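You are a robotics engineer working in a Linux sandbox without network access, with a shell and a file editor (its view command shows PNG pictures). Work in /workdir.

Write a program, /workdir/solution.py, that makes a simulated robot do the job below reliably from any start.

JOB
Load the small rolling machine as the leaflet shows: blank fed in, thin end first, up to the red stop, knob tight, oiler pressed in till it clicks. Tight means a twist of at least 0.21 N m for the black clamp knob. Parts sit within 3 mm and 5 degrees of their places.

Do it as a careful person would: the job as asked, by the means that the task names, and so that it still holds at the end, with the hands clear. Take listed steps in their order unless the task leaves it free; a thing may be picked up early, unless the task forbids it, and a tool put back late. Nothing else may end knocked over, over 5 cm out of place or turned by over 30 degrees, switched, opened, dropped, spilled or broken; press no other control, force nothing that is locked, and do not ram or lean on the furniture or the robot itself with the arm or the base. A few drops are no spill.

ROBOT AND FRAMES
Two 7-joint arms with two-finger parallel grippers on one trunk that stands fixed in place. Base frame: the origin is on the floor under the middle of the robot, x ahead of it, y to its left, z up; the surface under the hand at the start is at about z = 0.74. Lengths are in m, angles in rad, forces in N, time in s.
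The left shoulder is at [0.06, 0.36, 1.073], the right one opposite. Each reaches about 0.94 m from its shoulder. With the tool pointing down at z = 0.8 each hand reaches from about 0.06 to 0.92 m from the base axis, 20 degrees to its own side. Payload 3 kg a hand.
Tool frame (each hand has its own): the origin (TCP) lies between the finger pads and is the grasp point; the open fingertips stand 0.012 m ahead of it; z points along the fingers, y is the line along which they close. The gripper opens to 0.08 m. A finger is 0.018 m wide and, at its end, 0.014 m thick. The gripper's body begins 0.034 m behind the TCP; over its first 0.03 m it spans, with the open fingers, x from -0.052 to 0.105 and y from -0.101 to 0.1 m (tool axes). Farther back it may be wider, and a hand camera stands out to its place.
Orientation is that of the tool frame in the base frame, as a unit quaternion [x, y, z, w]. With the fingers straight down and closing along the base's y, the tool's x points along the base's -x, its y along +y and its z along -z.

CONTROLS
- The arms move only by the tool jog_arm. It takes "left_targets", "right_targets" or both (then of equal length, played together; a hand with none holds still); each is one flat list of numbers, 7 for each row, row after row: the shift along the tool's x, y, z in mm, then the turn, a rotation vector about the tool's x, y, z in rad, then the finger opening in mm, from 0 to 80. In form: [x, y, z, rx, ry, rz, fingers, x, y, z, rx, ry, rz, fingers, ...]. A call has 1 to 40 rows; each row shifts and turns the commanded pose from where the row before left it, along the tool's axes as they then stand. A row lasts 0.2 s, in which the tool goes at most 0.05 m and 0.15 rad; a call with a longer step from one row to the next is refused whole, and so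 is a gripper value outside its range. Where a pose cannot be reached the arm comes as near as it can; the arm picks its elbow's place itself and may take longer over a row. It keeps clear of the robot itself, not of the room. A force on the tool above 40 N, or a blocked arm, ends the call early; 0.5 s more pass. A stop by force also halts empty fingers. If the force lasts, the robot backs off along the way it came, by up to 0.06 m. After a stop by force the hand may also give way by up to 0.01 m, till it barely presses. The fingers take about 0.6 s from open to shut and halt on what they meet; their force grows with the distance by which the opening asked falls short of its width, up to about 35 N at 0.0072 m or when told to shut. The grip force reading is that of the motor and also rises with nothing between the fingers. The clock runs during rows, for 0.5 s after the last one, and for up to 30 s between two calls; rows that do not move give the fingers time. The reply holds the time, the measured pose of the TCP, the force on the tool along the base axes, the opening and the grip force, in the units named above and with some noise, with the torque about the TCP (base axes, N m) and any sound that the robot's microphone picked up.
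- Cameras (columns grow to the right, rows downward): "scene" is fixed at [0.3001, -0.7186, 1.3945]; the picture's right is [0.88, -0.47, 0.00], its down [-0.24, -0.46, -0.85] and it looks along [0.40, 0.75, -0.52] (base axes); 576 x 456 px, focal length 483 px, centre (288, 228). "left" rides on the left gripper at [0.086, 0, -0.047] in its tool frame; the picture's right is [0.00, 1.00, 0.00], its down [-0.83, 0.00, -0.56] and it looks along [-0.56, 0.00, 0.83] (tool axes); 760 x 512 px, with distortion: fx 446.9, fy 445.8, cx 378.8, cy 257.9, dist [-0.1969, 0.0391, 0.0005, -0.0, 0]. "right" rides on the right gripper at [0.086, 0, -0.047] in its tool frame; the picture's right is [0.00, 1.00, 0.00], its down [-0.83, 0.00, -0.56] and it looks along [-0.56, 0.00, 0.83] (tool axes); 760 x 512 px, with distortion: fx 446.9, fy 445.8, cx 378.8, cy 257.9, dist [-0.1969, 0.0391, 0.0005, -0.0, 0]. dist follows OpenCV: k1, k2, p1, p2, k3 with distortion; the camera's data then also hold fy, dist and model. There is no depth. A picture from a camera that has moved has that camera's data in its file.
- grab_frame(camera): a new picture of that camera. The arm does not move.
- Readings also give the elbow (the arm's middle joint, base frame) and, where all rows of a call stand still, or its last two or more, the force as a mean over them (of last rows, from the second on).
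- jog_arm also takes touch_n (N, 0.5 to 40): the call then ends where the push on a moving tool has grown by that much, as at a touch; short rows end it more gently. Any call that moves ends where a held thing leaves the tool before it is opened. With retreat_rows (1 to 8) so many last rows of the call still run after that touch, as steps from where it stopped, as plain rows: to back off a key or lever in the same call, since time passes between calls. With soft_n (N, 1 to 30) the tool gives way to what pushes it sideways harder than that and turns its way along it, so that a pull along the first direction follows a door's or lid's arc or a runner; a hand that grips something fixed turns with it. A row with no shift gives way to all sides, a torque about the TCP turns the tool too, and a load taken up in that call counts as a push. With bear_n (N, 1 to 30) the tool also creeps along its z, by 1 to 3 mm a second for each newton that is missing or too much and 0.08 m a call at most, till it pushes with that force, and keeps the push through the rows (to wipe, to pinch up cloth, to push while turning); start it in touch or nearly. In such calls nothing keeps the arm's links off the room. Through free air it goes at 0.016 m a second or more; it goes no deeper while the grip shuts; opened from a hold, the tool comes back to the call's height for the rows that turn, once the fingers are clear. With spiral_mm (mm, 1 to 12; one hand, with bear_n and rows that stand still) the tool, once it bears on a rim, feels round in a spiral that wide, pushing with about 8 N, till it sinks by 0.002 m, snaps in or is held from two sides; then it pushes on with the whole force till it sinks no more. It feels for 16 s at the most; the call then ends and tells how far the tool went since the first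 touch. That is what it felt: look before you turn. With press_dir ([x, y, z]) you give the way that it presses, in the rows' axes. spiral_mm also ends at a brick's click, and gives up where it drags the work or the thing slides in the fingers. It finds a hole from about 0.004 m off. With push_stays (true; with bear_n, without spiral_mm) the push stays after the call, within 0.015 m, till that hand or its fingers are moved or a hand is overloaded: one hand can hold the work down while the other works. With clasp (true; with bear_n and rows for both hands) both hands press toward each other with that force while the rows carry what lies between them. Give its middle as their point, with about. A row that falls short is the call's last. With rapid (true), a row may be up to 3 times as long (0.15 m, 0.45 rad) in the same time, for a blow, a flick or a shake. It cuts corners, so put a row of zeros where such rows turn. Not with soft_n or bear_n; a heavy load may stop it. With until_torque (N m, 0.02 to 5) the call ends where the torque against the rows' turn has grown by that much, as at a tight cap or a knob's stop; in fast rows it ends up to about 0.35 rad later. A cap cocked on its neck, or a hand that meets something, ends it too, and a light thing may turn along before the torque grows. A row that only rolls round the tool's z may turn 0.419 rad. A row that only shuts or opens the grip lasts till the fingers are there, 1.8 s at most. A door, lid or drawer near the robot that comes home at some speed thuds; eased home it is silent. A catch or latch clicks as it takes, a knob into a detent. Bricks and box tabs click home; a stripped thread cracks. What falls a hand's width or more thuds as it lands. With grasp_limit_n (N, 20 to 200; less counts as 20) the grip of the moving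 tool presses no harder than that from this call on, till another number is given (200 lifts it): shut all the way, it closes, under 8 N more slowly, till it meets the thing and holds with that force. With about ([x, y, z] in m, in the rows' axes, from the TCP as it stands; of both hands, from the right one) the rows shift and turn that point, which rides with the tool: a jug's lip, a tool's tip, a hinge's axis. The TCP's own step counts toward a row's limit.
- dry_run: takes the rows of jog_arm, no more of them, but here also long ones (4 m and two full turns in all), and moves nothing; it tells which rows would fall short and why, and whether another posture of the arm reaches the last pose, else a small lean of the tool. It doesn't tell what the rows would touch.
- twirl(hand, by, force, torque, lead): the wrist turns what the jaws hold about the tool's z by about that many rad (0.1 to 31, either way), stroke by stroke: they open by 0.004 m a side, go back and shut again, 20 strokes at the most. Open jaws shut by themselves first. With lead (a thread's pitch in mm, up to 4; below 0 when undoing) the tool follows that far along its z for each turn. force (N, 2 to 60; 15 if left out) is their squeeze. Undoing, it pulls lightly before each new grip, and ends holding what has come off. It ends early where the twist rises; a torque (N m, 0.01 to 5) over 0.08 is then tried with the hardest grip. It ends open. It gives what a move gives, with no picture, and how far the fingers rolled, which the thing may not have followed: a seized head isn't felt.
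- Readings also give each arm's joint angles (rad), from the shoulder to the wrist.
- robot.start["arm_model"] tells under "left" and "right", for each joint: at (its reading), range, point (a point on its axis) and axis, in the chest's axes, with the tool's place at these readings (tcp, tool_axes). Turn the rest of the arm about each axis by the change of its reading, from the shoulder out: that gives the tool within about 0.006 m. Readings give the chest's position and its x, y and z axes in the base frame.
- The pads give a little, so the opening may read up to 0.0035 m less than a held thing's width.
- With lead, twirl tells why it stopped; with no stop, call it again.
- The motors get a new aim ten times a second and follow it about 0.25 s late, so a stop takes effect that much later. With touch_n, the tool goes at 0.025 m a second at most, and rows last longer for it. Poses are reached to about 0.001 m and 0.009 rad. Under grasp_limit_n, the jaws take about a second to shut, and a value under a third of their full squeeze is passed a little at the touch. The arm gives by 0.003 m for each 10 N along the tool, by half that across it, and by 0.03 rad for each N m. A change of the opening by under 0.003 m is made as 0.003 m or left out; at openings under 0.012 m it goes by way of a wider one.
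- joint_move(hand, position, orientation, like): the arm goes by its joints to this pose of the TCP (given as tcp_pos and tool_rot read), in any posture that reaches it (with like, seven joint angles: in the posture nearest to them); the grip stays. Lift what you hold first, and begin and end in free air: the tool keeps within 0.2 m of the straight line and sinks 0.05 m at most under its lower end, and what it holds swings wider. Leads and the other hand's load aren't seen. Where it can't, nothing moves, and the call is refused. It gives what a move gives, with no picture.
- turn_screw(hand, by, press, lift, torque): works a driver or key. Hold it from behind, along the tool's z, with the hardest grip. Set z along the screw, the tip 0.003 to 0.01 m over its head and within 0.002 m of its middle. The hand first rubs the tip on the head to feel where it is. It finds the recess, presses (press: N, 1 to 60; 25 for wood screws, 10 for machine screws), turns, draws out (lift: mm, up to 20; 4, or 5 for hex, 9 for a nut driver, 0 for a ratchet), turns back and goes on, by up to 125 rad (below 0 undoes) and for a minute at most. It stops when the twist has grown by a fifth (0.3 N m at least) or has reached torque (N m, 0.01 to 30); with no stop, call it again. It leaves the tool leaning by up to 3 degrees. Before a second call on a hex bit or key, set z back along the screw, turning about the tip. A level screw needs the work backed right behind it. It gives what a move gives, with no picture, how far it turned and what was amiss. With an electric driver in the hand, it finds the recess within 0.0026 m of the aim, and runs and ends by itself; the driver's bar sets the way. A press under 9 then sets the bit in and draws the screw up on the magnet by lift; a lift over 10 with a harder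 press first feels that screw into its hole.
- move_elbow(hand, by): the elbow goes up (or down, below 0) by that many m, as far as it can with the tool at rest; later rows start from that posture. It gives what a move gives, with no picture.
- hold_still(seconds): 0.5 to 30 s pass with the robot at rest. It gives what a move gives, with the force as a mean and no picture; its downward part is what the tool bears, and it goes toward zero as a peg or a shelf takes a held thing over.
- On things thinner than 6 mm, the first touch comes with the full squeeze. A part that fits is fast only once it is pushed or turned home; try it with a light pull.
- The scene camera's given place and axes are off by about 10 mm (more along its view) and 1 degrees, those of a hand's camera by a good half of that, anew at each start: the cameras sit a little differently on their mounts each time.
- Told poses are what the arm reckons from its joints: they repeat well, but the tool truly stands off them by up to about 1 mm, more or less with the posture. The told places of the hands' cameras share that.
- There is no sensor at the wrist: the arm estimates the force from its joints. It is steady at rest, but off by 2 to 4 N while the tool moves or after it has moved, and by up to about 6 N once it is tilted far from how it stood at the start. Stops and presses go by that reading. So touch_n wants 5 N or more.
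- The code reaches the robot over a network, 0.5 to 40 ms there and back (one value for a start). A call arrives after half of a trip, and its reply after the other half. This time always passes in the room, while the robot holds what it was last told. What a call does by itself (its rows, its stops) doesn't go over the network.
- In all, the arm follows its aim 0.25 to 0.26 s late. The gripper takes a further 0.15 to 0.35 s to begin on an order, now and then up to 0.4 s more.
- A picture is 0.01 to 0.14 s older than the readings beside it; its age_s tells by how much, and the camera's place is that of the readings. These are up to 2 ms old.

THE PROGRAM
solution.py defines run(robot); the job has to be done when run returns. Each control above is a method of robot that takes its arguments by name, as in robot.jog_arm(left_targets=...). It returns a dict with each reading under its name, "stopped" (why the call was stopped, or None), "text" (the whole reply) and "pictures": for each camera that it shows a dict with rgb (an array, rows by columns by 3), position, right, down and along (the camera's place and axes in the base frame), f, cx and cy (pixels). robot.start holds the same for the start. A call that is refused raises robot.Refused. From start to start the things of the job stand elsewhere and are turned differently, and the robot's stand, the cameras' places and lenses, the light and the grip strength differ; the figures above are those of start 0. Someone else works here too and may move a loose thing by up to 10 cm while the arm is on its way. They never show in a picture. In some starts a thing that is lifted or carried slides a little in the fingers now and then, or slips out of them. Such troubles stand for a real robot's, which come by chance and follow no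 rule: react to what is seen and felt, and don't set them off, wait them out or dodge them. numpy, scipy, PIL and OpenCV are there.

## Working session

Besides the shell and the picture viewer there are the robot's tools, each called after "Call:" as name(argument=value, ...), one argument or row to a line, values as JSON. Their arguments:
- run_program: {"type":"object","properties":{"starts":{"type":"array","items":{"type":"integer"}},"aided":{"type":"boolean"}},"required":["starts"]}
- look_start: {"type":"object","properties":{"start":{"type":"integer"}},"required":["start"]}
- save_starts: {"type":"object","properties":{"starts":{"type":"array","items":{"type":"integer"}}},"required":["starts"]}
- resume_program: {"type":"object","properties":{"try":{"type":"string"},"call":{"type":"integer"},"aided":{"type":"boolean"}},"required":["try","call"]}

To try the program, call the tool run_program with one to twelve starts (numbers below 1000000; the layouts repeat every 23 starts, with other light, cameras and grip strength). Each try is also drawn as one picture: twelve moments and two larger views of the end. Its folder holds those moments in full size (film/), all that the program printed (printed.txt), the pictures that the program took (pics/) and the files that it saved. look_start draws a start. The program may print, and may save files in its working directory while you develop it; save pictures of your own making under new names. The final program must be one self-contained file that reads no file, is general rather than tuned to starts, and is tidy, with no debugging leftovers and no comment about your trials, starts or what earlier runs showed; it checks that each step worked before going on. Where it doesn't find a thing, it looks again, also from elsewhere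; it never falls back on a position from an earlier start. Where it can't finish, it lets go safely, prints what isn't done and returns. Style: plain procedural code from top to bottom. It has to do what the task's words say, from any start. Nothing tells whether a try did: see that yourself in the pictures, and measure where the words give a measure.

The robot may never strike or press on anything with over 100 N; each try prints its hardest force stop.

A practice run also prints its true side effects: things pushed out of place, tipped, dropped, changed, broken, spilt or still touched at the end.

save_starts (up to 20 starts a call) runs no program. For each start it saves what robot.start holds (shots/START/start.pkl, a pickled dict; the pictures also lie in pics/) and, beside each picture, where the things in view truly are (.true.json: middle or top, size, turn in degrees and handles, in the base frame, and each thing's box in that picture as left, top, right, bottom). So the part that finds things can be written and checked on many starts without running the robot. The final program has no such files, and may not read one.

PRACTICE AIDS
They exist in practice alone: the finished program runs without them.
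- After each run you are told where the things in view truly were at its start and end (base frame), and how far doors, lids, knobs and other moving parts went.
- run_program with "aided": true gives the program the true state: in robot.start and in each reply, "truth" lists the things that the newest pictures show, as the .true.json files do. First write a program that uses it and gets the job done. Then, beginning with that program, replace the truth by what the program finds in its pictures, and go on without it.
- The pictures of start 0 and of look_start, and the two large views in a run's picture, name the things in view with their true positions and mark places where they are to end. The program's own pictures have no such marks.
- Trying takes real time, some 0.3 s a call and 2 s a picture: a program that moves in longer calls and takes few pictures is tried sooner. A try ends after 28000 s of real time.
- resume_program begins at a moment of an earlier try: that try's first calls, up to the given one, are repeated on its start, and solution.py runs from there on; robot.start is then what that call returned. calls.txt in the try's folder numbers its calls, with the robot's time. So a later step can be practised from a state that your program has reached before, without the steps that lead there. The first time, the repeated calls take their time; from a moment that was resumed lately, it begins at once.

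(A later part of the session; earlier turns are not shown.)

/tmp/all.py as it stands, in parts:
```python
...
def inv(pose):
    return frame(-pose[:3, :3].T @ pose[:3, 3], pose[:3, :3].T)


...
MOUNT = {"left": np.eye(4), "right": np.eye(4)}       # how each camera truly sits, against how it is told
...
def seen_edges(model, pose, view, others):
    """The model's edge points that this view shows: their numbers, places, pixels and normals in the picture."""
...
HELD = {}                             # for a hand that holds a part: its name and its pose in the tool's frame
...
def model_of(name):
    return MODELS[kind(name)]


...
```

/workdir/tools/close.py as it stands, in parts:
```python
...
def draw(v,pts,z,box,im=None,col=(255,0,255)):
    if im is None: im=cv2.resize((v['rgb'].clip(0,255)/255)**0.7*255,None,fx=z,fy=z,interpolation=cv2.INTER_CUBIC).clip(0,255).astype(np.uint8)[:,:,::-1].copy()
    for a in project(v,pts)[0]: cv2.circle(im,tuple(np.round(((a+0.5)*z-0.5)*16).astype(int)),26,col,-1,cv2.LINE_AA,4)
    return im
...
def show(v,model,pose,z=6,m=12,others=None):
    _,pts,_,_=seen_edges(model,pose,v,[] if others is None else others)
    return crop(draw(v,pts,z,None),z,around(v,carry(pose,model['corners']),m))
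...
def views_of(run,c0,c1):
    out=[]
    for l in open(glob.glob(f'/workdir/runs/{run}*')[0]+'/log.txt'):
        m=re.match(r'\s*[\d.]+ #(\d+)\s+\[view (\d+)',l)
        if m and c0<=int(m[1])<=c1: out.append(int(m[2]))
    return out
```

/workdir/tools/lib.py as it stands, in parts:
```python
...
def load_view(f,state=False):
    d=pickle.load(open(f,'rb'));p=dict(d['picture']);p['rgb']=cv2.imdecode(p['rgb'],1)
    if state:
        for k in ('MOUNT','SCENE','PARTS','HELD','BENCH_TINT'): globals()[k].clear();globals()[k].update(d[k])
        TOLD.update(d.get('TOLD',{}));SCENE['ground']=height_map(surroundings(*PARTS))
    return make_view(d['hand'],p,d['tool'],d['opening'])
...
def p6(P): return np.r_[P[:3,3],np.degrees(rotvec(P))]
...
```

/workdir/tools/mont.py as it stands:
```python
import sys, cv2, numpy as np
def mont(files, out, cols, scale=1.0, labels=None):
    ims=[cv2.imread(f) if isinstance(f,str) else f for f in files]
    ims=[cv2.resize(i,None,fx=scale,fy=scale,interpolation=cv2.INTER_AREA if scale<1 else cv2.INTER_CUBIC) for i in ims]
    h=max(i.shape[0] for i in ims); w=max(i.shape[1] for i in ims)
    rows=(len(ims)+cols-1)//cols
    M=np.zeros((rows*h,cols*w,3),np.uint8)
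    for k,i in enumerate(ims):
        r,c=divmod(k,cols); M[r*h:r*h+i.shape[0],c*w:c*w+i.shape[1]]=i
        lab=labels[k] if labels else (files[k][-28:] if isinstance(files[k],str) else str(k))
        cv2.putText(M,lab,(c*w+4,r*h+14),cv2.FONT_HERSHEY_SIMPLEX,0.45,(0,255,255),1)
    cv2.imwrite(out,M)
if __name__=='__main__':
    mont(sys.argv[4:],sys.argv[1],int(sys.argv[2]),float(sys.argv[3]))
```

```bash
cd /workdir && tools/lg 049_start71 "===== blank" 220 | grep -v " push plan" | head -50
```

```text
 234.0 #135 ===== blank call 135
 234.0 #135 plan blank via None blank right direct 7.1 detour inf
 248.4 #138 again blank 0.82 [685.16 -19.09 765.47 0.17 127.21 127.2] [1.34 0.11]
 248.4 #138 review pusher 0.87 [0.9 0.1]
 248.4 #138 review knob 0.43 [0.9 1.7]
 251.0 #140 again blank 0.90 [685.22 -19.76 765.95 0.12 127.23 127.22] [0.83 0.04]
 254.7 #143 down None [-0.45 0.35 0.1 -0.19 -0.18 0.07] [-0.1 -1.9 -1.8]
 256.0 #144 grip 13.799999999999999 14 22.0 [1.1 -1.1 -1.6]
 258.0 #146 in hand blank 0.03 0.02 [0.05 0.11 0.29 0. -0. 0.03] [-0.32 -1.28 -1.09 -0.03 -5.66 -0.27]
 258.0 #146 slid blank 0.74 [-1.07 -0.01 0.13 0. 13.17 0.04]
 262.6 #148 in hand blank 0.70 0.85 [0.01 -0.01 0.01 0.01 -0. 0.02] [-2.68 -0.01 1.16 0.01 -0.01 0.03]
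 262.6 #148 machine [-0.55 -0.12 0.49] [-0.02 0. -0.12]
 262.6 #148 off [37.29 0.25]
 262.6 #148 TROUBLE the blank has slid too far in the fingers
 262.6 #148 ===== blank call 148
 265.4 #150 in hand blank 0.72 0.80 [0. -0.06 0.02 0.01 0.03 0.05] [-2.74 -0.07 1.21 0.01 0.04 0.06]
 265.4 #150 TROUBLE there is no place to put the blank down
 265.4 #150 ===== blank call 150
 269.7 #152 in hand blank 0.80 0.90 [0.01 0.04 0.03 -0.01 0.04 -0.04] [-2.67 0.05 1.21 -0.01 0.06 -0.05]
 269.7 #152 TROUBLE there is no place to put the blank down
 269.7 #152 ===== blank call 152
 273.9 #154 in hand blank 0.66 0.74 [0. -0.01 0.01 0. 0.02 0.02] [-2.73 -0.02 1.2 0. 0.01 0.01]
 273.9 #154 TROUBLE there is no place to put the blank down
 273.9 #154 ===== blank call 154
 277.8 #156 in hand blank 0.61 0.68 [-0. 0.01 0.01 -0. -0.01 -0.01] [-2.73 0.01 1.18 -0. -0.01 -0.01]
 277.8 #156 TROUBLE there is no place to put the blank down
 277.8 #156 ===== blank call 156
 282.0 #158 in hand blank 0.54 0.61 [-0. 0.01 0.01 -0. 0. -0.01] [-2.71 0.02 1.19 -0.01 0.02 -0.03]
 282.0 #158 TROUBLE there is no place to put the blank down
 282.0 #158 ===== blank call 158
 286.1 #160 in hand blank 0.51 0.57 [0. 0. 0.01 -0. 0.01 -0.] [-2.72 0.02 1.22 -0. 0.03 -0.02]
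 286.1 #160 TROUBLE there is no place to put the blank down
 286.1 #160 ===== blank call 160
 290.1 #162 in hand blank 0.48 0.54 [0. 0.01 0.01 0. 0. 0.] [-2.72 0.01 1.2 -0. 0.02 -0.01]
 290.1 #162 TROUBLE there is no place to put the blank down
 290.1 #162 ===== blank call 162
 293.9 #164 in hand blank 0.49 0.56 [-0. 0.01 0.01 -0.01 0.01 -0.02] [-2.72 0.01 1.2 -0.01 0.04 -0.03]
 293.9 #164 TROUBLE there is no place to put the blank down
 293.9 #164 ===== blank call 164
 297.8 #166 in hand blank 0.45 0.51 [-0. -0. 0.01 0. 0.01 0.01] [-2.73 -0.01 1.2 -0. 0.02 -0.]
 297.8 #166 TROUBLE there is no place to put the blank down
 297.8 #166 ===== blank call 166
 301.6 #168 in hand blank 0.44 0.50 [-0.01 0.03 -0.01 -0.01 0.01 -0.05] [-2.72 0.03 1.17 -0.01 0.02 -0.05]
 301.6 #168 TROUBLE there is no place to put the blank down
 301.6 #168 ===== blank call 168
 305.8 #170 in hand blank 0.45 0.51 [0. 0.01 0.01 -0. 0.01 -0.01] [-2.71 0.01 1.2 -0. 0.02 -0.01]
 305.8 #170 TROUBLE there is no place to put the blank down
 305.8 #170 ===== blank call 170
 309.8 #172 in hand blank 0.43 0.49 [-0.01 -0.03 -0.01 0.01 -0.02 0.04] [-2.73 -0.04 1.14 0.01 -0.04 0.04]
 309.8 #172 TROUBLE there is no place to put the blank down
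```

View /workdir/runs/049_start71/film.png

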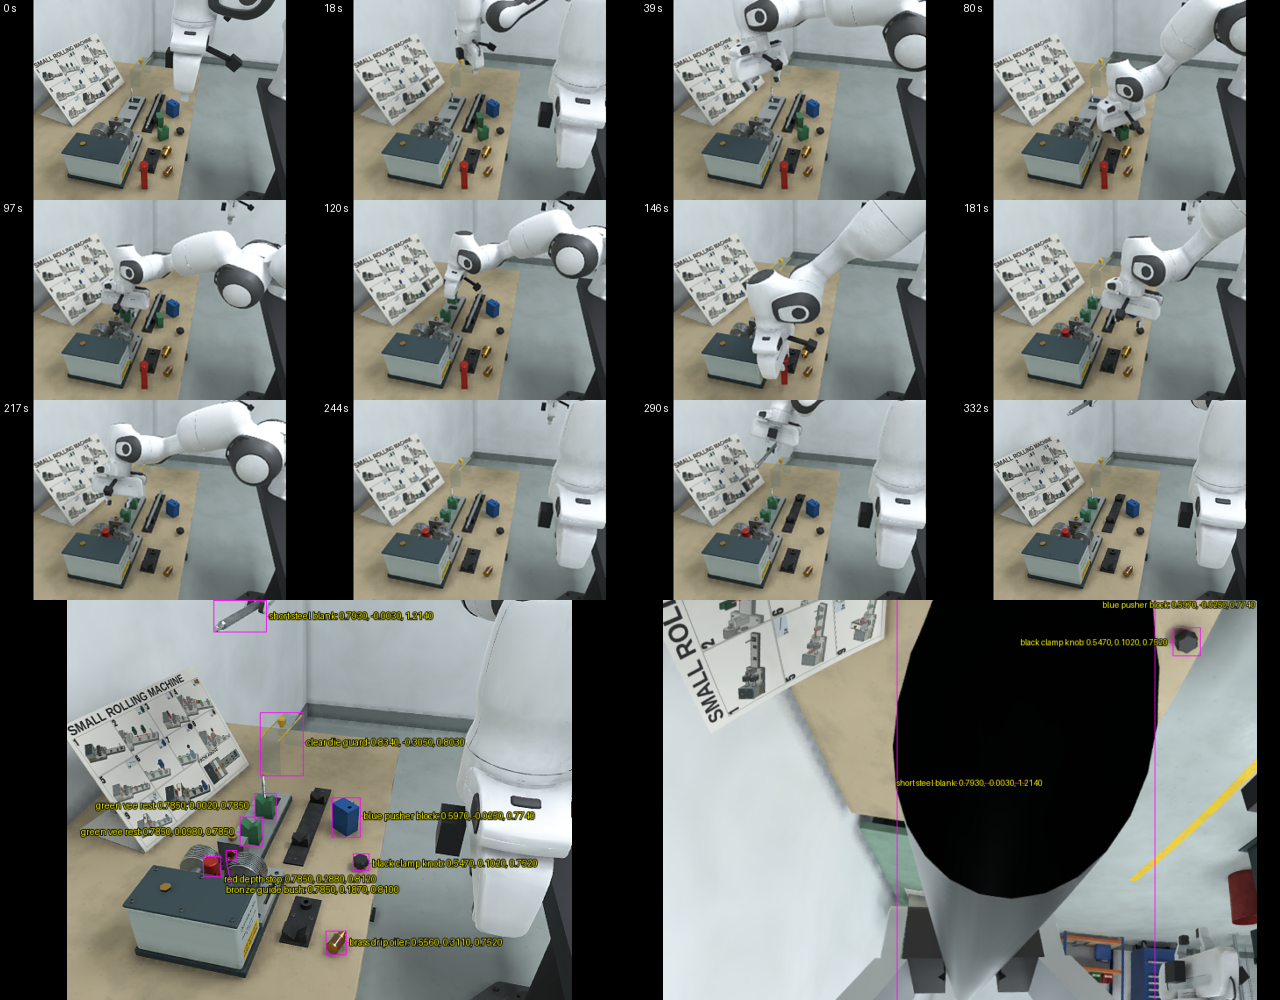

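```bash
cd /workdir && cat tools/close.py | head -60; grep -n "view" runs/049_start71/log.txt | sed -n 28,45p; cat tools/lg
```

```text
exec(open('/workdir/tools/lib.py').read())
def draw(v,pts,z,box,im=None,col=(255,0,255)):
    if im is None: im=cv2.resize((v['rgb'].clip(0,255)/255)**0.7*255,None,fx=z,fy=z,interpolation=cv2.INTER_CUBIC).clip(0,255).astype(np.uint8)[:,:,::-1].copy()
    for a in project(v,pts)[0]: cv2.circle(im,tuple(np.round(((a+0.5)*z-0.5)*16).astype(int)),26,col,-1,cv2.LINE_AA,4)
    return im
def crop(im,z,box): return im[max(0,box[1]*z):box[3]*z,max(0,box[0]*z):box[2]*z]
def load(run,n):
    v=load_view(glob.glob(f'/workdir/runs/{run}*')[0]+f'/v{n:03d}.pkl',True)
    held=[(model_of(nm),v['tool']@ih) for nm,ih in HELD.values()]
    SCENE['machine']=steadied([{**v,'fingers':v['fingers']+held}])
    return v,held
def around(v,pts,m=12):
    p=project(v,pts)[0];return [int(x) for x in (*np.maximum(p.min(0)-m,0),*np.minimum(p.max(0)+m,(760,512)))]
def tile(ims,h=520):
    cv2.imwrite('/tmp/o.png',np.hstack([cv2.resize(i,None,fx=h/i.shape[0],fy=h/i.shape[0],interpolation=cv2.INTER_AREA) for i in ims]))
def show(v,model,pose,z=6,m=12,others=None):
    _,pts,_,_=seen_edges(model,pose,v,[] if others is None else others)
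    return crop(draw(v,pts,z,None),z,around(v,carry(pose,model['corners']),m))
import re
def views_of(run,c0,c1):
    out=[]
    for l in open(glob.glob(f'/workdir/runs/{run}*')[0]+'/log.txt'):
        m=re.match(r'\s*[\d.]+ #(\d+)\s+\[view (\d+)',l)
        if m and c0<=int(m[1])<=c1: out.append(int(m[2]))
    return out
67: 123.5 #63    [view 23 left]
73: 127.4 #67    [view 24 left]
76: 131.4 #71    [view 25 left]
81: 138.9 #74    [view 26 left]
83: 138.9 #74    review bush 0.63 [0.2 0.3]
84: 138.9 #74    review oiler 0.49 [0.2 0.4]
87: 146.3 #80    [view 27 left]
89: 151.0 #82    [view 28 left]
93: 158.0 #86    [view 29 left]
99: 162.7 #90    [view 30 left]
102: 166.5 #94    [view 31 left]
107: 180.8 #97    [view 32 left]
109: 180.8 #97    review knob 0.66 [0.4 0.4]
110: 183.3 #99    [view 33 left]
114: 190.0 #105    [view 34 left]
116: 193.5 #107    [view 35 left]
120: 198.9 #111    [view 36 left]
133: 215.7 #124    [view 37 left]
#!/bin/bash
# lg RUN[_startS] [from-pattern] [width]
f=$(ls -d /workdir/runs/$1* | head -1)/log.txt
grep -v "TOUCH \[\]\|\[view" $f | sed 's/  */ /g; s/\[ /[/g; s/ \]/]/g; s/stopped in row [0-9]* ([a-z]* hand): the force on the tool changed by as much as was asked[^[]*/TOUCH /' | awk -v p="$2" 'p==""||index($0,p){f=1} f' | cut -c1-${3:-170}
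```

```bash
cd /workdir && cat > /tmp/a.py <<'E'
exec(open('/workdir/tools/close.py').read())
ns=views_of('049_start71',140,152);print(ns)
ims=[]
for n in ns[1:5]:
    v=load_view(f'/workdir/runs/049_start71/v{n:03d}.pkl',True)
    im=v['rgb'].clip(0,255).astype(np.uint8)[:,:,::-1].copy()
    for nm,ih in HELD.values():
        print(n,p6(inv(ih)),p6(v['tool']))
        _,pts,_,_=seen_edges(model_of(nm),v['tool']@ih,v,[])
        im=draw(v,pts,1,None,im)
    ims.append(im)
cv2.imwrite('/tmp/o.png',np.vstack([np.hstack(ims[:2]),np.hstack(ims[2:])]))
E
python /tmp/a.py; head -30 tools/lib.py
```

```text
[41, 42, 43, 44, 45]
42 [  0.02   0.   -41.54   0.    79.82   0.  ] [ 685.1   -61.4   834.3   125.05 -127.21  -22.28]
43 [  0.32   0.01 -42.58  -0.03  66.65  -0.03] [ 785.2   -35.2   864.9  -112.06  108.54   13.43]
44 [  0.31   0.02 -45.49  -0.05  66.66  -0.05] [ 785.2   -34.7   888.9  -112.06  108.54   13.43]
45 [  0.29   0.08 -45.5   -0.09  66.63  -0.08] [ 785.7   -35.2   913.1  -112.13  108.45   13.44]
import sys,pickle,glob,json,time,os
def log(*a): pass
exec(compile(''.join(open(f).read() for f in sorted(glob.glob('/workdir/src/*.py'))),'/tmp/all.py','exec'))
open('/tmp/all.py','w').write(''.join(open(f).read() for f in sorted(glob.glob('/workdir/src/*.py'))))
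sys.path.insert(0,'/workdir/tools')
from mont import mont
np.set_printoptions(suppress=True,precision=2,linewidth=190)
def truth(s):
    T={}
    for c in ['scene','left','right']:
        for t in json.load(open(f'/workdir/shots/{s%23}/pics/000_{c}.true.json'))['things']: T[(t['name'],tuple(t['centre']))]=t
    return list(T.values())
def start_views(s):
    d=pickle.load(open(f'/workdir/shots/{s}/start.pkl','rb'))
    return [make_view(h,d['pictures'][h],frame(np.array(d[h+'_tcp_pos'])*1000,Rotation.from_quat(d[h+'_tool_rot']).as_matrix()),80) for h in('left','right')]
def overlay(v,things,z=1,box=None):
    im=cv2.resize(v['rgb'].clip(0,255).astype(np.uint8)[:,:,::-1],None,fx=z,fy=z,interpolation=cv2.INTER_CUBIC)
    for k,(m,p) in enumerate(things):
        _,_,px,n=seen_edges(m,p,v,things[:k]+things[k+1:])
        for a in px: cv2.circle(im,tuple(np.round(((a+0.5)*z-0.5)*16).astype(int)),10,(255,0,255),-1,cv2.LINE_AA,4)
    if box is not None: im=im[max(0,box[1]*z):box[3]*z,max(0,box[0]*z):box[2]*z]
    return im
def classim(v):
    c=colours(v);im=np.zeros(v['rgb'].shape,np.uint8);im[:]=(255,0,255)
    for k,col in dict(bench=(120,170,190),grey=(200,200,200),black=(0,0,0),gold=(0,220,255),red=(0,0,255),green=(0,200,0),blue=(255,0,0)).items(): im[c[k]]=col
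    im[~v['free']]//=2
    return im
def load_view(f,state=False):
    d=pickle.load(open(f,'rb'));p=dict(d['picture']);p['rgb']=cv2.imdecode(p['rgb'],1)
    if state:
```

View /tmp/o.png

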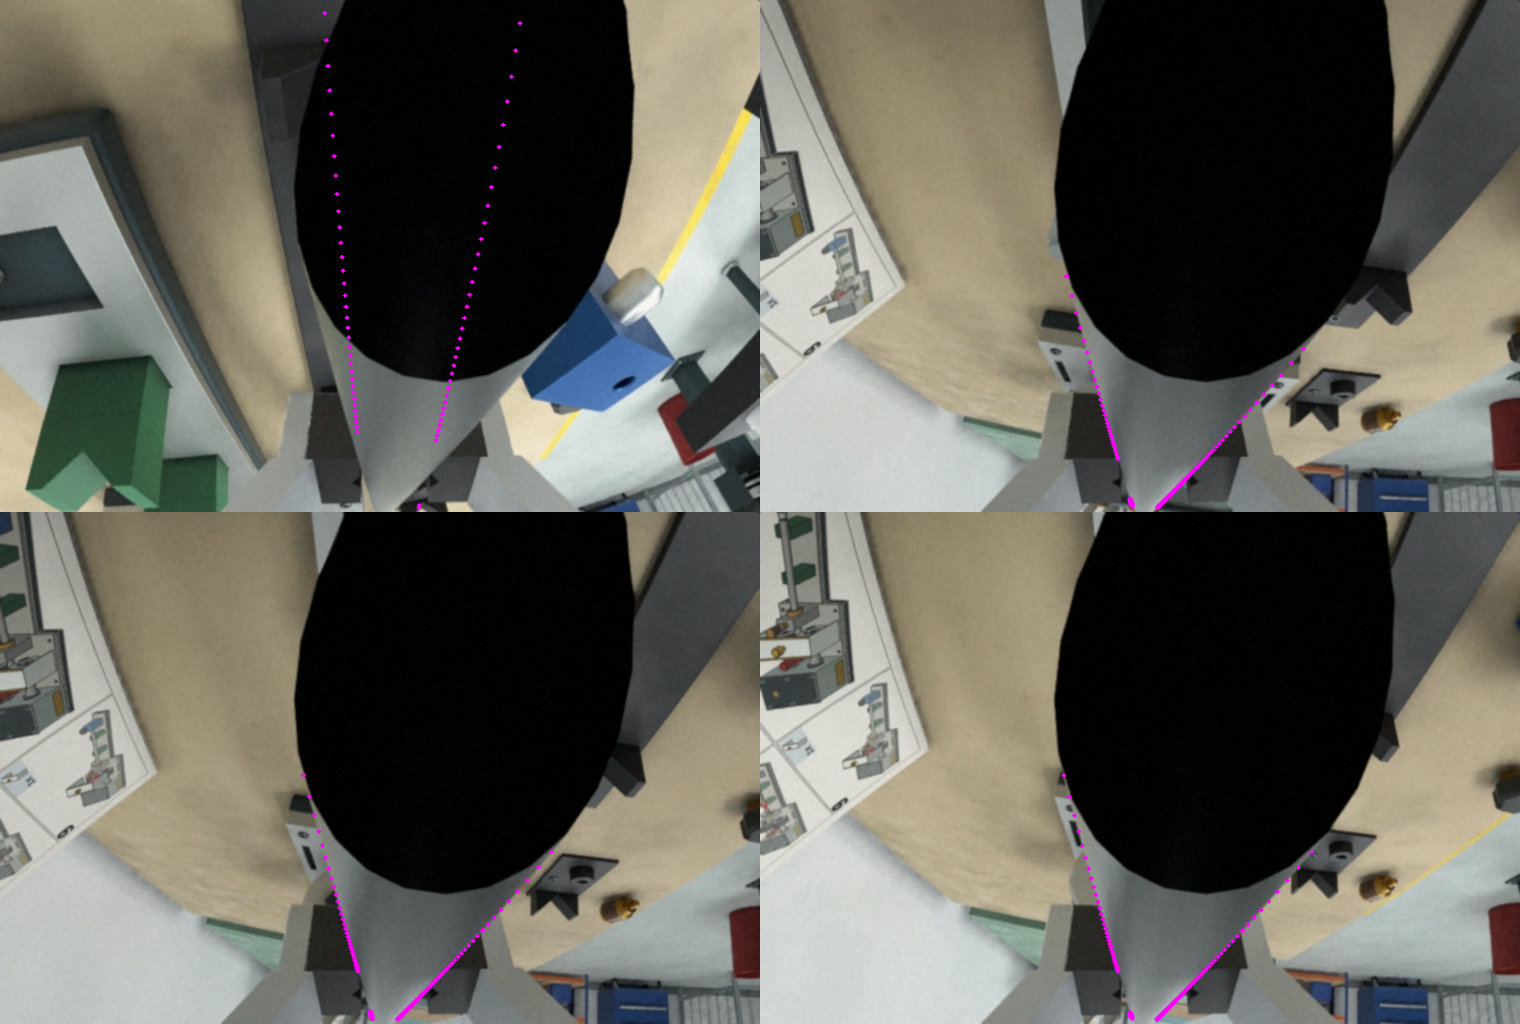

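```bash
cd /workdir && tools/lg 049_start75 "===== oiler" 200 | grep -v " push plan" | head -90
```

```text
 587.1 #296 ===== oiler call 296
 587.1 #296 plan oiler via None oiler right direct 7.6 detour inf
 594.9 #298 again oiler 0.66 [582.85 -292.91 752.21 89.25 -13.68 -13.67] [0.19 0.61]
 597.4 #300 again oiler 0.63 [582.99 -292.87 752.13 89.2 -13.81 -13.81] [0.11 0.18]
 601.1 #303 down None [0.07 0.34 -0.46 -0.37 -0.01 -0.14] [0.5 -0.3 -0.2]
 602.4 #304 grip 22.8 24 33.1 [0.4 -0.4 -1.4]
 604.2 #306 in hand oiler 0.63 0.84 [-0.33 -0.07 -0.12 0. 0. -0.] [-0.34 -0.07 1.09 -0. 5.65 -0.01]
 609.6 #308 in hand oiler 0.82 0.81 [-0.13 -0. 0.22 -0. 0.01 -0.01] [0.06 -0.01 0.08 -0. 0.14 -0.01]
 609.6 #308 machine [-0.07 0.73 -0.16] [0.01 -0.01 0.02]
 609.6 #308 off [23.75 0.04]
 613.3 #312 in hand oiler 0.80 0.81 [-0.1 -0.02 0.04 0. 0. -0.] [0.19 -0.03 -0.17 0. 0.07 -0.]
 613.3 #312 machine [-0.11 0.75 -0.29] [0.03 -0.01 0.04]
 613.3 #312 off [1.06 0.14]
 616.0 #314 peck [0 0] True in -1.0 [-0.65 0.49 9.95 -0.08 0.14 -0.15] [4. -1.8 -0.8]
 618.3 #316 peck [-1 0] True in -1.1 [-0.64 0.46 10.15 0.02 0.13 -0.1] [4.3 -2. 0.2]
 620.5 #318 peck [0 -1] True in -0.9 [-0.64 0.44 9.95 -0.03 0.13 0.] [5.2 -1.7 -0.2]
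 622.7 #320 peck [0 1] True in -0.9 [-0.55 0.16 9.95 0.02 0.13 -0.1] [4.7 -2.3 0.6]
 623.6 #322 in hand oiler 0.83 0.82 [-0.12 -0.01 0.08 -0. 0. 0.] [0.22 -0.01 -0.16 -0. 0.11 0.]
 626.4 #324 peck [1 0] True in -0.8 [-0.44 0.24 9.81 -0.03 0.13 -0.] [3.4 -1.8 0.4]
 628.6 #326 peck [-1 -1] True in -1.1 [-0.54 0.14 10.11 -0.03 0.13 -0.] [3.4 -1.7 0.3]
 630.8 #328 peck [-1 1] True in -1.1 [-0.54 0.14 10.11 -0.03 0.13 -0.] [3. -2. -0.1]
 633.1 #330 peck [1 -1] True in -0.8 [-0.64 0.04 9.81 -0.03 0.13 -0.] [3. -1.9 -1.3]
 635.4 #332 peck [1 1] True in -0.8 [-0.24 -0.14 9.81 0.02 0.13 -0.1] [4.7 -2.1 -2.]
 636.3 #334 in hand oiler 0.82 0.78 [-0.1 -0. 0.1 0. 0.01 0.] [0.5 -0.03 -0.28 0.01 0.64 0.01]
 639.0 #336 peck [-2 0] True in -1.0 [-0.42 -0.16 9.97 -0.03 0.12 -0.] [3.2 -1.6 -0.3]
 641.2 #338 peck [0 -2] True in -0.9 [-0.21 0.04 9.87 -0.03 0.12 -0.] [4.7 -0.7 -0.1]
 643.5 #340 peck [0 2] True in -0.9 [-0.12 -0.14 9.87 0.03 0.12 -0.1] [4.1 -2. -0.6]
 646.0 #342 peck [2 0] True in 1.9 [1.3 -0.75 7.11 -0. -0.24 -0.1] [4.4 -1.9 -0.7]
 648.2 #344 peck [-2 -1] True in -0.7 [-0.11 0.07 9.75 0.04 0.27 -0.1] [3.9 -1.1 -0.4]
 649.2 #346 in hand oiler 0.81 0.77 [-0.06 0.01 0.02 0. 0. -0.] [0.51 -0.03 -0.35 0.01 0.62 0.02]
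 651.8 #348 peck [-2 1] True in -0.8 [0.17 -0.04 9.79 0.04 0.27 -0.1] [2.5 -1.4 1.2]
 654.1 #350 peck [-1 -2] True in -0.9 [-0.73 -0.04 9.89 0.04 0.27 -0.1] [4.3 -0.8 1.2]
 656.3 #352 peck [-1 2] True in -0.7 [-0.43 0.36 9.69 0.04 0.27 -0.1] [4.6 -2.4 -0.7]
 658.6 #354 peck [1 -2] True in -0.5 [-0.23 0.27 9.49 0.04 0.27 -0.1] [3.6 -2.1 0.]
 660.9 #356 peck [1 2] True in -0.5 [-0.13 -0.13 9.49 0.04 0.27 -0.1] [2.9 -2.1 0.9]
 661.8 #358 in hand oiler 0.83 0.82 [0. 0. 0. 0. 0. 0.] [0.56 -0. -0.4 0. 0.09 0.]
 664.5 #360 peck [2 -1] True in 0.6 [0.08 -0.24 8.39 0.04 0.27 -0.1] [2.6 -1.7 -1.6]
 666.9 #362 peck [2 1] True in 0.6 [-0.02 -0.14 8.39 0.04 0.27 -0.1] [4.7 -3.8 -0.6]
 669.2 #364 peck [-2 -2] True in -0.8 [0.18 0.16 9.79 0.04 0.27 -0.1] [3. -1.8 -1.9]
 671.5 #366 peck [-2 2] True in -0.9 [0.18 0.03 9.89 0.14 0.26 -0.05] [3.8 -1.3 1.1]
 674.0 #368 peck [2 -2] True in 1.6 [-0.31 0.96 7.41 0.33 0.09 0.05] [2.9 -0.2 -0.3]
 675.0 #370 in hand oiler 0.82 0.76 [0.01 -0.02 -0.07 0. 0. 0.01] [0.65 -0.03 -0.49 0.01 0.51 0.02]
 677.6 #372 peck [2 2] True in 0.0 [-0.06 -0.77 8.96 0.08 0.11 0.05] [3.7 -3.4 0.4]
 679.9 #374 peck [-3 0] True in -0.9 [0.44 -0.08 9.86 0.24 0.1 -0.] [4. -2.6 0.]
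 682.1 #376 peck [0 -3] True in -0.8 [0.05 0.02 9.76 0.24 0.1 -0.] [3.2 -3.3 0.5]
 684.3 #378 peck [0 3] True in -0.8 [-0.16 0.12 9.76 0.24 0.1 -0.] [4.4 -1.7 1.4]
 686.7 #380 peck [3 0] True in 1.4 [0.24 -0.55 7.56 0.14 0.1 -0.05] [2.3 -2.2 -1.]
 687.7 #382 in hand oiler 0.83 0.82 [0.03 0.02 0.02 -0. -0. -0.] [0.54 0.02 -0.35 -0. 0.03 -0.]
 690.4 #384 peck [-3 -1] True in -1.0 [0.18 -0.31 9.97 0.23 0.1 -0.] [2.5 -0.5 1.]
 692.6 #386 peck [-3 1] True in -0.8 [0.18 0.09 9.77 0.23 0.1 -0.] [2.3 -1.9 0.5]
 694.9 #388 peck [-1 -3] True in -0.9 [0.08 -0.01 9.87 0.23 0.1 -0.] [4.3 -1.7 -0.5]
 697.1 #390 peck [-1 3] True in -0.8 [-0.03 0.19 9.78 0.23 0.1 -0.] [3.8 -1.7 0.2]
 699.5 #392 peck [1 -3] True in -0.1 [0.61 0.69 9.11 0.36 -0.27 0.21] [7.2 -1.4 0.9]
 700.5 #394 in hand oiler 0.78 0.77 [-0.01 -0.02 0. 0. 0. 0.01] [0.51 -0.02 -0.38 0. 0.04 0.01]
 703.2 #396 peck [1 3] True in -0.8 [0.73 -0.04 9.79 0.27 -0.17 0.15] [3.2 -1.3 -0.3]
 705.6 #398 peck [3 -1] True in 1.5 [0.14 -0.04 7.49 0.27 -0.17 0.15] [2.1 -0.7 0.]
 708.0 #400 peck [3 1] True in 1.1 [-0.17 -1.01 7.89 0.17 -0.16 0.1] [4.4 -0.9 0.7]
 708.9 #401 TROUBLE the oiler does not go into its place
 708.9 #401 ===== oiler call 401
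 711.1 #403 in hand oiler 0.81 0.80 [0.03 0.04 -0.01 -0. -0. -0.] [0.62 0.05 -0.43 -0. 0. -0.]
 711.1 #403 TROUBLE there is no place to put the oiler down
 711.1 #403 ===== oiler call 403
 715.2 #405 in hand oiler 0.78 0.77 [-0.01 -0.02 -0.02 0. 0. -0.] [0.57 -0.02 -0.44 0. 0.07 0.]
 715.2 #405 TROUBLE there is no place to put the oiler down
 715.2 #405 ===== oiler call 405
 719.1 #407 in hand oiler 0.81 0.79 [0. 0.01 0.02 0. -0. -0.] [0.47 0.02 -0.33 0. -0. -0.]
 719.1 #407 TROUBLE there is no place to put the oiler down
 719.1 #407 ===== oiler call 407
 723.0 #409 in hand oiler 0.79 0.78 [-0.05 -0.01 0.01 0. -0. -0.] [0.44 0. -0.34 0. -0. 0.]
 723.0 #409 TROUBLE there is no place to put the oiler down
 723.0 #409 ===== oiler call 409
 727.3 #411 in hand oiler 0.79 0.77 [0. -0.01 -0.01 0. 0. 0.] [0.52 0. -0.39 0. 0.05 0.01]
 727.3 #411 TROUBLE there is no place to put the oiler down
 727.3 #411 ===== oiler call 411
 731.4 #413 in hand oiler 0.79 0.77 [0.01 0. -0.01 0. 0. 0.01] [0.58 0. -0.42 0. 0.03 0.01]
 731.4 #413 TROUBLE there is no place to put the oiler down
 731.4 #413 ===== oiler call 413
 735.5 #415 in hand oiler 0.74 0.65 [-0.01 -0.02 0. 0. -0.01 0.01] [0.63 -0.04 -0.12 0. 2.13 0.01]
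 735.5 #415 TROUBLE there is no place to put the oiler down
 735.5 #415 ===== oiler call 415
 739.7 #417 in hand oiler 0.70 0.69 [0.03 0. -0.02 -0. 0. 0.] [0.33 0.01 -0.14 -0. 0.63 -0.01]
 739.7 #417 TROUBLE there is no place to put the oiler down
 739.7 #417 ===== oiler call 417
 743.8 #419 in hand oiler 0.71 0.64 [-0. 0.01 -0.01 0. 0. 0.01] [0.63 -0.01 -0.17 0.01 2.03 0.02]
 743.8 #419 TROUBLE there is no place to put the oiler down
 743.8 #419 ===== oiler call 419
 747.9 #421 in hand oiler 0.72 0.63 [-0.02 -0.01 0.02 0. 0. 0.] [0.65 -0.01 -0.18 -0. 1.99 0.01]
 747.9 #421 TROUBLE there is no place to put the oiler down
 747.9 #421 ===== oiler call 421
 751.9 #423 in hand oiler 0.75 0.74 [0.02 0.01 0.01 -0. 0. 0.] [0.61 0.01 -0.42 -0. 0.02 0.]
```

```bash
cd /workdir && tools/lg 049_start72 "===== bush" 200 | grep -v " push plan" | head -120
```

```text
 176.8 #98 ===== bush call 98
 176.8 #98 plan bush via None bush right direct 4.0 detour inf
 186.5 #100 again bush 0.69 [606.87 -227.98 757.08 36.57 116.51 99.56] [0.32 0.05]
 186.5 #100 review oiler 0.61 [0.4 0.2]
 189.1 #102 again bush 0.62 [606.78 -227.93 757.4 36.94 116.26 99.32] [0.32 0.4]
 192.8 #105 down None [0.04 0.21 0.03 0.09 -0.02 -0.19] [2.4 0.3 -0.1]
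 194.7 #106 grip 33.300000000000004 34 36.0 [1.7 0.1 -0.2]
 196.4 #108 in hand bush 0.47 0.78 [-0.16 -0.09 -0.09 -0. -0. 0.] [-2.15 -0.07 1.28 -0. -4.91 -0.]
 199.7 #110 in hand bush 0.67 0.67 [-0.06 0.02 0.1 0. 0. -0.] [-0.27 0.02 0.23 0. 0.16 -0.]
 199.7 #110 machine [-0.36 0.19 -0.26] [0. -0.01 -0.04]
 199.7 #110 off [72.56 0.25]
 205.2 #114 in hand bush 0.36 0.36 [0.01 -0.01 0.1 -0. 0. 0.] [-0.11 -0.02 0.18 -0. 0.02 0.]
 205.2 #114 slid bush 0.37 [0.7 -0.01 -1.23 -0. 14.94 0.]
 205.2 #114 machine [-0.38 0.13 -0.23] [0.01 -0.01 -0.05]
 205.2 #114 off [0.64 0.3]
 209.9 #116 peck [0 0] True in 4.9 [0.29 -13.1 0.94 0.07 -0. -0.29] [0.5 0.1 -1.2]
 212.5 #118 peck [-1 0] True in 4.8 [0.59 -13.2 0.87 0.23 -0. -0.29] [0.7 -1.5 0.4]
 215.2 #120 peck [0 -1] True in 3.2 [0.09 -14.8 0.14 0.07 -0. -0.29] [-0.3 -0.8 -0.3]
 217.8 #122 peck [0 1] True in 5.2 [0.09 -12.8 0.24 0.07 -0. -0.29] [-0.3 -1.2 -1.2]
 218.8 #124 in hand bush 0.51 0.55 [-0.19 0.02 0.05 -0. -0. -0.] [-1.59 0.01 1.01 -0. -0.05 0.]
 221.8 #126 peck [1 0] True in 3.9 [-0.13 -14.11 0.34 0.07 0. -0.29] [-1.5 -1.6 -1.2]
 224.4 #128 peck [-1 -1] True in 3.3 [0.77 -14.71 -0.46 0.07 0. -0.29] [0.5 -1.7 -1.6]
 227.0 #130 peck [-1 1] True in 5.0 [0.77 -13.01 0.04 0.07 0. -0.29] [0.1 -1.4 0.3]
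 229.6 #132 peck [1 -1] True in 3.0 [0.17 -15.01 -0.46 0.07 0. -0.29] [0.2 -2.1 -1.5]
 232.2 #134 peck [1 1] True in 4.4 [-0.03 -13.61 -0.16 0.07 0. -0.29] [-1. -0.8 -1.1]
 233.2 #136 in hand bush 0.43 0.43 [-0.1 -0.01 0.06 0. -0. 0.] [-0.36 -0. 0.26 0. -0.18 0.]
 233.2 #136 slid bush 0.44 [-0.99 -0. 0.72 -0. -0.27 0.]
 237.7 #138 peck [-2 0] True in 4.8 [1.1 -13.2 0.91 0.08 0.01 -0.37] [2.6 -2.1 0.4]
 240.3 #140 peck [0 -2] True in 3.4 [0.18 -14.59 0.31 0.07 -0. -0.29] [-0.3 -1.7 -0.7]
 243.0 #142 peck [0 2] True in 5.6 [0.18 -12.4 -0.19 0.07 -0. -0.29] [-0.3 -0.6 -0.7]
 245.6 #144 peck [2 0] True in 3.3 [0.18 -14.7 -0.09 0.07 -0. -0.29] [0.1 -1.3 -0.1]
 248.2 #146 peck [-2 -1] True in 3.0 [0.38 -15. -0.39 0.07 -0. -0.29] [-0.1 -2.3 0.]
 249.2 #148 in hand bush 0.43 0.46 [-0.07 0.01 0.09 -0. -0. -0.] [-1.5 0. 1.54 -0. -4.92 -0.]
 252.4 #150 peck [-2 1] True in 6.4 [1.5 -11.6 1.14 0.07 -0.26 -0.81] [4.4 0.5 -0.5]
 255.1 #152 peck [-1 -2] True in 3.3 [0.48 -14.7 -0.5 -0.09 -0.16 -0.31] [1. -1.5 -1.2]
 258.0 #154 peck [-1 2] True in 5.9 [0.39 -12.1 0.04 0.07 -0.32 -0.33] [3.2 -0.6 -1.3]
 260.6 #156 peck [1 -2] True in 3.0 [-0.02 -15. -0.96 0.07 -0.16 -0.31] [-0.4 -2.5 -1.7]
 263.2 #158 peck [1 2] True in 5.3 [-0.42 -12.7 -0.7 -0.09 -0.16 -0.31] [-0.8 -1.3 -0.6]
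 264.2 #160 in hand bush 0.57 0.58 [-0.15 0.02 0.06 0. -0. -0.] [-0.55 0.02 0.36 -0. -0.15 -0.]
 267.1 #162 peck [2 -1] True in 3.4 [-0.34 -14.64 0.02 0.07 -0.16 -0.31] [-0.1 -1.6 -0.6]
 269.8 #164 peck [2 1] True in 3.6 [-0.04 -14.44 -0.38 0.07 -0.16 -0.31] [0.1 -0.6 -0.7]
 272.4 #166 peck [-2 -2] True in 3.2 [0.16 -14.84 -0.32 -0.09 -0.16 -0.31] [-0.1 -0.5 -1.3]
 275.2 #168 peck [-2 2] True in 4.5 [0.57 -13.54 -0.8 -0.01 -0.24 -0.32] [2.1 -0.6 -2.3]
 277.7 #170 peck [2 -2] True in 2.9 [-0.03 -15.14 -0.9 -0.01 -0.24 -0.32] [-0.2 -1.5 -1.7]
 278.6 #172 in hand bush 0.38 0.39 [0.07 -0.02 0.03 -0. -0. 0.] [0.42 -0.03 0.33 -0. -4.73 -0.]
 278.6 #172 slid bush 0.39 [0.42 -0.03 0.33 -0. -4.73 -0.]
 283.0 #174 peck [2 2] True in 4.5 [-0.72 -13.5 -0.97 -0.09 -0.16 -0.31] [-0.6 -1.3 -1.7]
 285.6 #176 peck [-3 0] True in 3.0 [-0.02 -15. -0.17 -0.09 -0.16 -0.31] [-0.4 -1.3 -1.4]
 288.3 #178 peck [0 -3] True in 3.3 [0.48 -14.7 -0.77 -0.09 -0.16 -0.31] [-0.5 -1.9 -1.3]
 291.6 #180 peck [0 3] True in 13.1 [-0.22 -4.9 -0.97 -0.09 -0.16 -0.31] [-0.6 -2.1 -3.7]
 292.7 #181 left at [-2.23 0.01 -3.7 0.31 0.09 -0.16] [-2.6 -8.1 -3.2]
 298.1 #186 watch bush 0.27 [-1.12 -0.81 -11.2 0.07 0.81 -0.02]
 298.1 #186 TROUBLE the bush is not where it was left
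 298.1 #186 ===== bush call 186
 312.5 #194 review pusher 0.81 [0.2 0.1]
 312.5 #194 review blank 0.72 [0.2 0.]
 312.5 #194 review oiler 0.60 [0.3 0.]
 312.5 #194 find bush 0.50 118 [785.82 -237.67 808.65 -89.65 2.57 -2.64]
 312.5 #194 ===== finish bush call 194
 328.9 #196 watch bush 0.44 [-0.07 -0.18 -19.75 0.16 0.7 0.01]
 328.9 #196 TROUBLE the bush does not lie as it should
 328.9 #196 ===== bush call 196
 328.9 #196 plan bush via None bush right direct 4.3 detour inf
 337.9 #198 again bush 0.40 [784.95 -241.24 811.09 -89.84 0.39 -0.41] [1.35 0.19]
 339.6 #200 again bush 0.65 [785.09 -235.49 808.71 -81.68 -3.23 -3.9] [5.84 8.13]
 339.6 #200 TROUBLE the bush lies otherwise than it seemed
 339.6 #200 ===== bush call 200
 341.5 #201 plan bush via None bush right direct 4.8 detour inf
 349.4 #203 again bush 0.72 [785.28 -235.49 808.84 -81.69 -3.1 -4.05] [0.25 0.17]
 351.4 #205 again bush 0.65 [785.28 -235.41 808.82 -81.69 -3.03 -4.13] [0.08 0.1]
 354.9 #208 down None [0.09 0.6 -0.49 0.06 0.14 0.01] [0.5 -1.5 0.5]
 356.7 #209 grip 33.300000000000004 34 35.9 [0.3 -1.9 0.5]
 358.4 #210 ~ jog_arm stopped in row 5 (right hand): the force on the tool passed its limit at 40 N (the readings are from after the stop); the commanded pose is now the measured one []
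 358.4 #210 TROUBLE the right hand was stopped on its way: stopped in row 5 (right hand): the force on the tool passed its limit at 40 N (the readings are from after the stop); the commanded pose is n
 358.4 #210 ===== bush call 210
 365.4 #216 plan bush via None bush right direct 4.3 detour inf
 374.1 #218 again bush 0.11 [783.28 -238.63 822.26 -63.93 -62.93 -73.14] [3.1 0.59]
 374.1 #218 TROUBLE the bush is no longer where it was
 374.1 #218 ===== bush call 218
 388.5 #226 review pusher 0.81 [0.2 0.1]
 388.5 #226 review blank 0.71 [0.2 0.1]
 388.5 #226 review oiler 0.61 [0.3 0.5]
 388.5 #226 find bush 0.41 86 [785.21 -240.76 807.35 -89.28 3.49 -3.56]
 435.9 #239 review pusher 0.80 [0.3 0.1]
 435.9 #239 review blank 0.73 [0.1 0.]
 435.9 #239 review oiler 0.60 [0.3 0.3]
 435.9 #239 find bush 0.28 32 [783.56 -239.49 810.39 -89.66 2.86 -2.89]
 482.6 #260 review pusher 0.70 [0.2 0.1]
 482.6 #260 review guard 0.56 [0.3 0.]
 482.6 #260 review blank 0.63 [0.1 0.]
 482.6 #260 review oiler 0.44 [0.9 1.1]
 482.6 #260 review knob 0.67 [0.6 0.1]
 482.6 #260 find bush 0.38 173 [782.09 -239.66 808.88 -88.63 5.47 -5.7]
 482.6 #260 plan bush via None bush right direct 4.6 detour inf
 512.5 #263 again bush 0.40 [781.11 -242.77 808.99 -88.54 7.11 -7.38] [3.23 2.13]
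 514.2 #265 again bush 0.42 [781.45 -241.21 808.69 -84.2 6.69 -7.46] [1.58 4.36]
 517.8 #268 down None [0.33 0.73 -0.53 -0.05 0.05 0.11] [-0.6 0. -1.4]
 519.3 #269 grip 33.300000000000004 34 35.7 [1.2 -0.7 -1.2]
 521.3 #271 in hand bush 0.12 0.21 [-0.17 -0.01 -0.26 -0. -0. -0.] [4.2 -0.04 0.65 0. -0.03 -0.]
 521.3 #271 slid bush 0.39 [-5.14 -0.06 -4.4 -0.01 30.43 -0.]
 525.1 #273 in hand bush 0.39 0.52 [0.09 -0. -0.02 -0. 0. -0.] [0.5 -0.03 -0.3 -0. -5.47 0.]
 525.1 #273 machine [-0.35 -0.01 -0.51] [-0.01 0.01 -0.04]
 525.1 #273 off [73.52 5.39]
 530.6 #277 in hand bush 0.17 0.19 [-0. -0.04 -0.02 -0. 0. 0.] [-2.55 -0.1 1.58 -0. 5.04 0.]
 530.6 #277 slid bush 0.19 [-4.89 0.04 4.63 -0. 30.05 0.]
 530.6 #277 machine [-0.29 -0.28 -0.42] [-0.01 -0.01 -0.]
 530.6 #277 off [5.15 2.31]
 535.0 #281 in hand bush 0.15 0.17 [0.05 0.34 -0.02 0. 0. -0.] [0.23 0.35 -0.05 -0. 5.07 -0.]
 535.0 #281 slid bush 0.20 [-4.58 0.15 4.49 0. 30.21 -0.]
 535.0 #281 machine [-0.29 -0.28 -0.42] [-0.01 -0.01 -0.]
 535.0 #281 off [5.36 2.43]
 539.2 #285 in hand bush 0.12 0.14 [0.08 0.21 -0.04 0. 0. -0.] [2.51 0.18 -1.53 0. 0.08 0.]
 539.2 #285 slid bush 0.31 [-1.76 -0.26 -5.91 0. -2.2 0.01]
 539.2 #285 machine [-0.29 -0.28 -0.42] [-0.01 -0.01 -0.]
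 539.2 #285 off [5.8 2.16]
 543.4 #288 ~ jog_arm stopped in row 2 (right hand): the force on the tool passed its limit at 40 N (the readings are from after the stop); the commanded pose is now the measured one []
 543.4 #288 TROUBLE the right hand was stopped on its way: stopped in row 2 (right hand): the force on the tool passed its limit at 40 N (the readings are from after the stop); the commanded pose is n
 543.4 #288 ===== bush call 288
 547.8 #290 in hand bush 0.50 0.50 [-0.03 -0.01 -0.21 -0. -0. -0.] [1.11 -0.04 -0.94 0. -0.19 -0.]
 554.7 #292 in hand bush 0.07 0.12 [-0.18 -0.05 -0.25 -0. -0. 0.] [1.25 -0.07 -3.45 -0. -4.95 -0.]
```

```bash
cd /workdir && cat > /tmp/a.py <<'E'
exec(open('/workdir/tools/close.py').read())
rows=[]
for run,c0,c1 in (('049_start75',306,322),('049_start72',108,124)):
    ns=views_of(run,c0,c1);print(ns)
    ims=[]
    prev=None
    for n,m in zip(ns[:3],ns[1:4]):
        v=load_view(f'/workdir/runs/{run}/v{n:03d}.pkl',True)
        (nm,ih),=HELD.values()
        if prev is None:
            ims.append(show(v,model_of(nm),v['tool']@ih,3,30));prev=1
            print(p6(ih),p6(v['tool']),[p6(x) for x in MOUNT.values()])
        load_view(f'/workdir/runs/{run}/v{m:03d}.pkl',True)
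        (nm,ih),=HELD.values()
        print(p6(ih))
        ims.append(show(v,model_of(nm),v['tool']@ih,3,30))
    rows.append(np.hstack([cv2.resize(i,(480,520)) for i in ims]))
cv2.imwrite('/tmp/o.png',np.vstack(rows))
E
python /tmp/a.py
```

```text
[78, 79, 80, 81]
[-26.05   0.    21.46   0.   120.01   0.  ] [ 572.9  -325.1   780.8   -91.23  124.25   24.72] [array([ 0.88, -3.44, -3.05,  0.46,  0.3 , -0.1 ]), array([-1.22, -6.04,  2.52, -0.16,  0.23, -0.46])]
[-24.15  -0.06  25.01   0.01 125.65  -0.01]
[-24.28  -0.06  25.23   0.02 125.66  -0.01]
[-24.38  -0.09  25.27   0.02 125.66  -0.01]
[34, 35, 36, 37]
[ -9.9    0.     3.57   0.   -69.98   0.  ] [ 600.5  -235.7   794.5   -77.86  151.1     7.17] [array([-5.19, -4.54, -7.54, -0.31,  0.03,  0.05]), array([ 0.12, -6.42,  4.57,  0.48,  0.76,  0.12])]
[-12.32  -0.07   3.99  -0.   -74.88  -0.  ]
[-12.38  -0.05   4.09  -0.   -74.88  -0.  ]
[-12.37  -0.06   4.19  -0.   -74.88  -0.  ]
```

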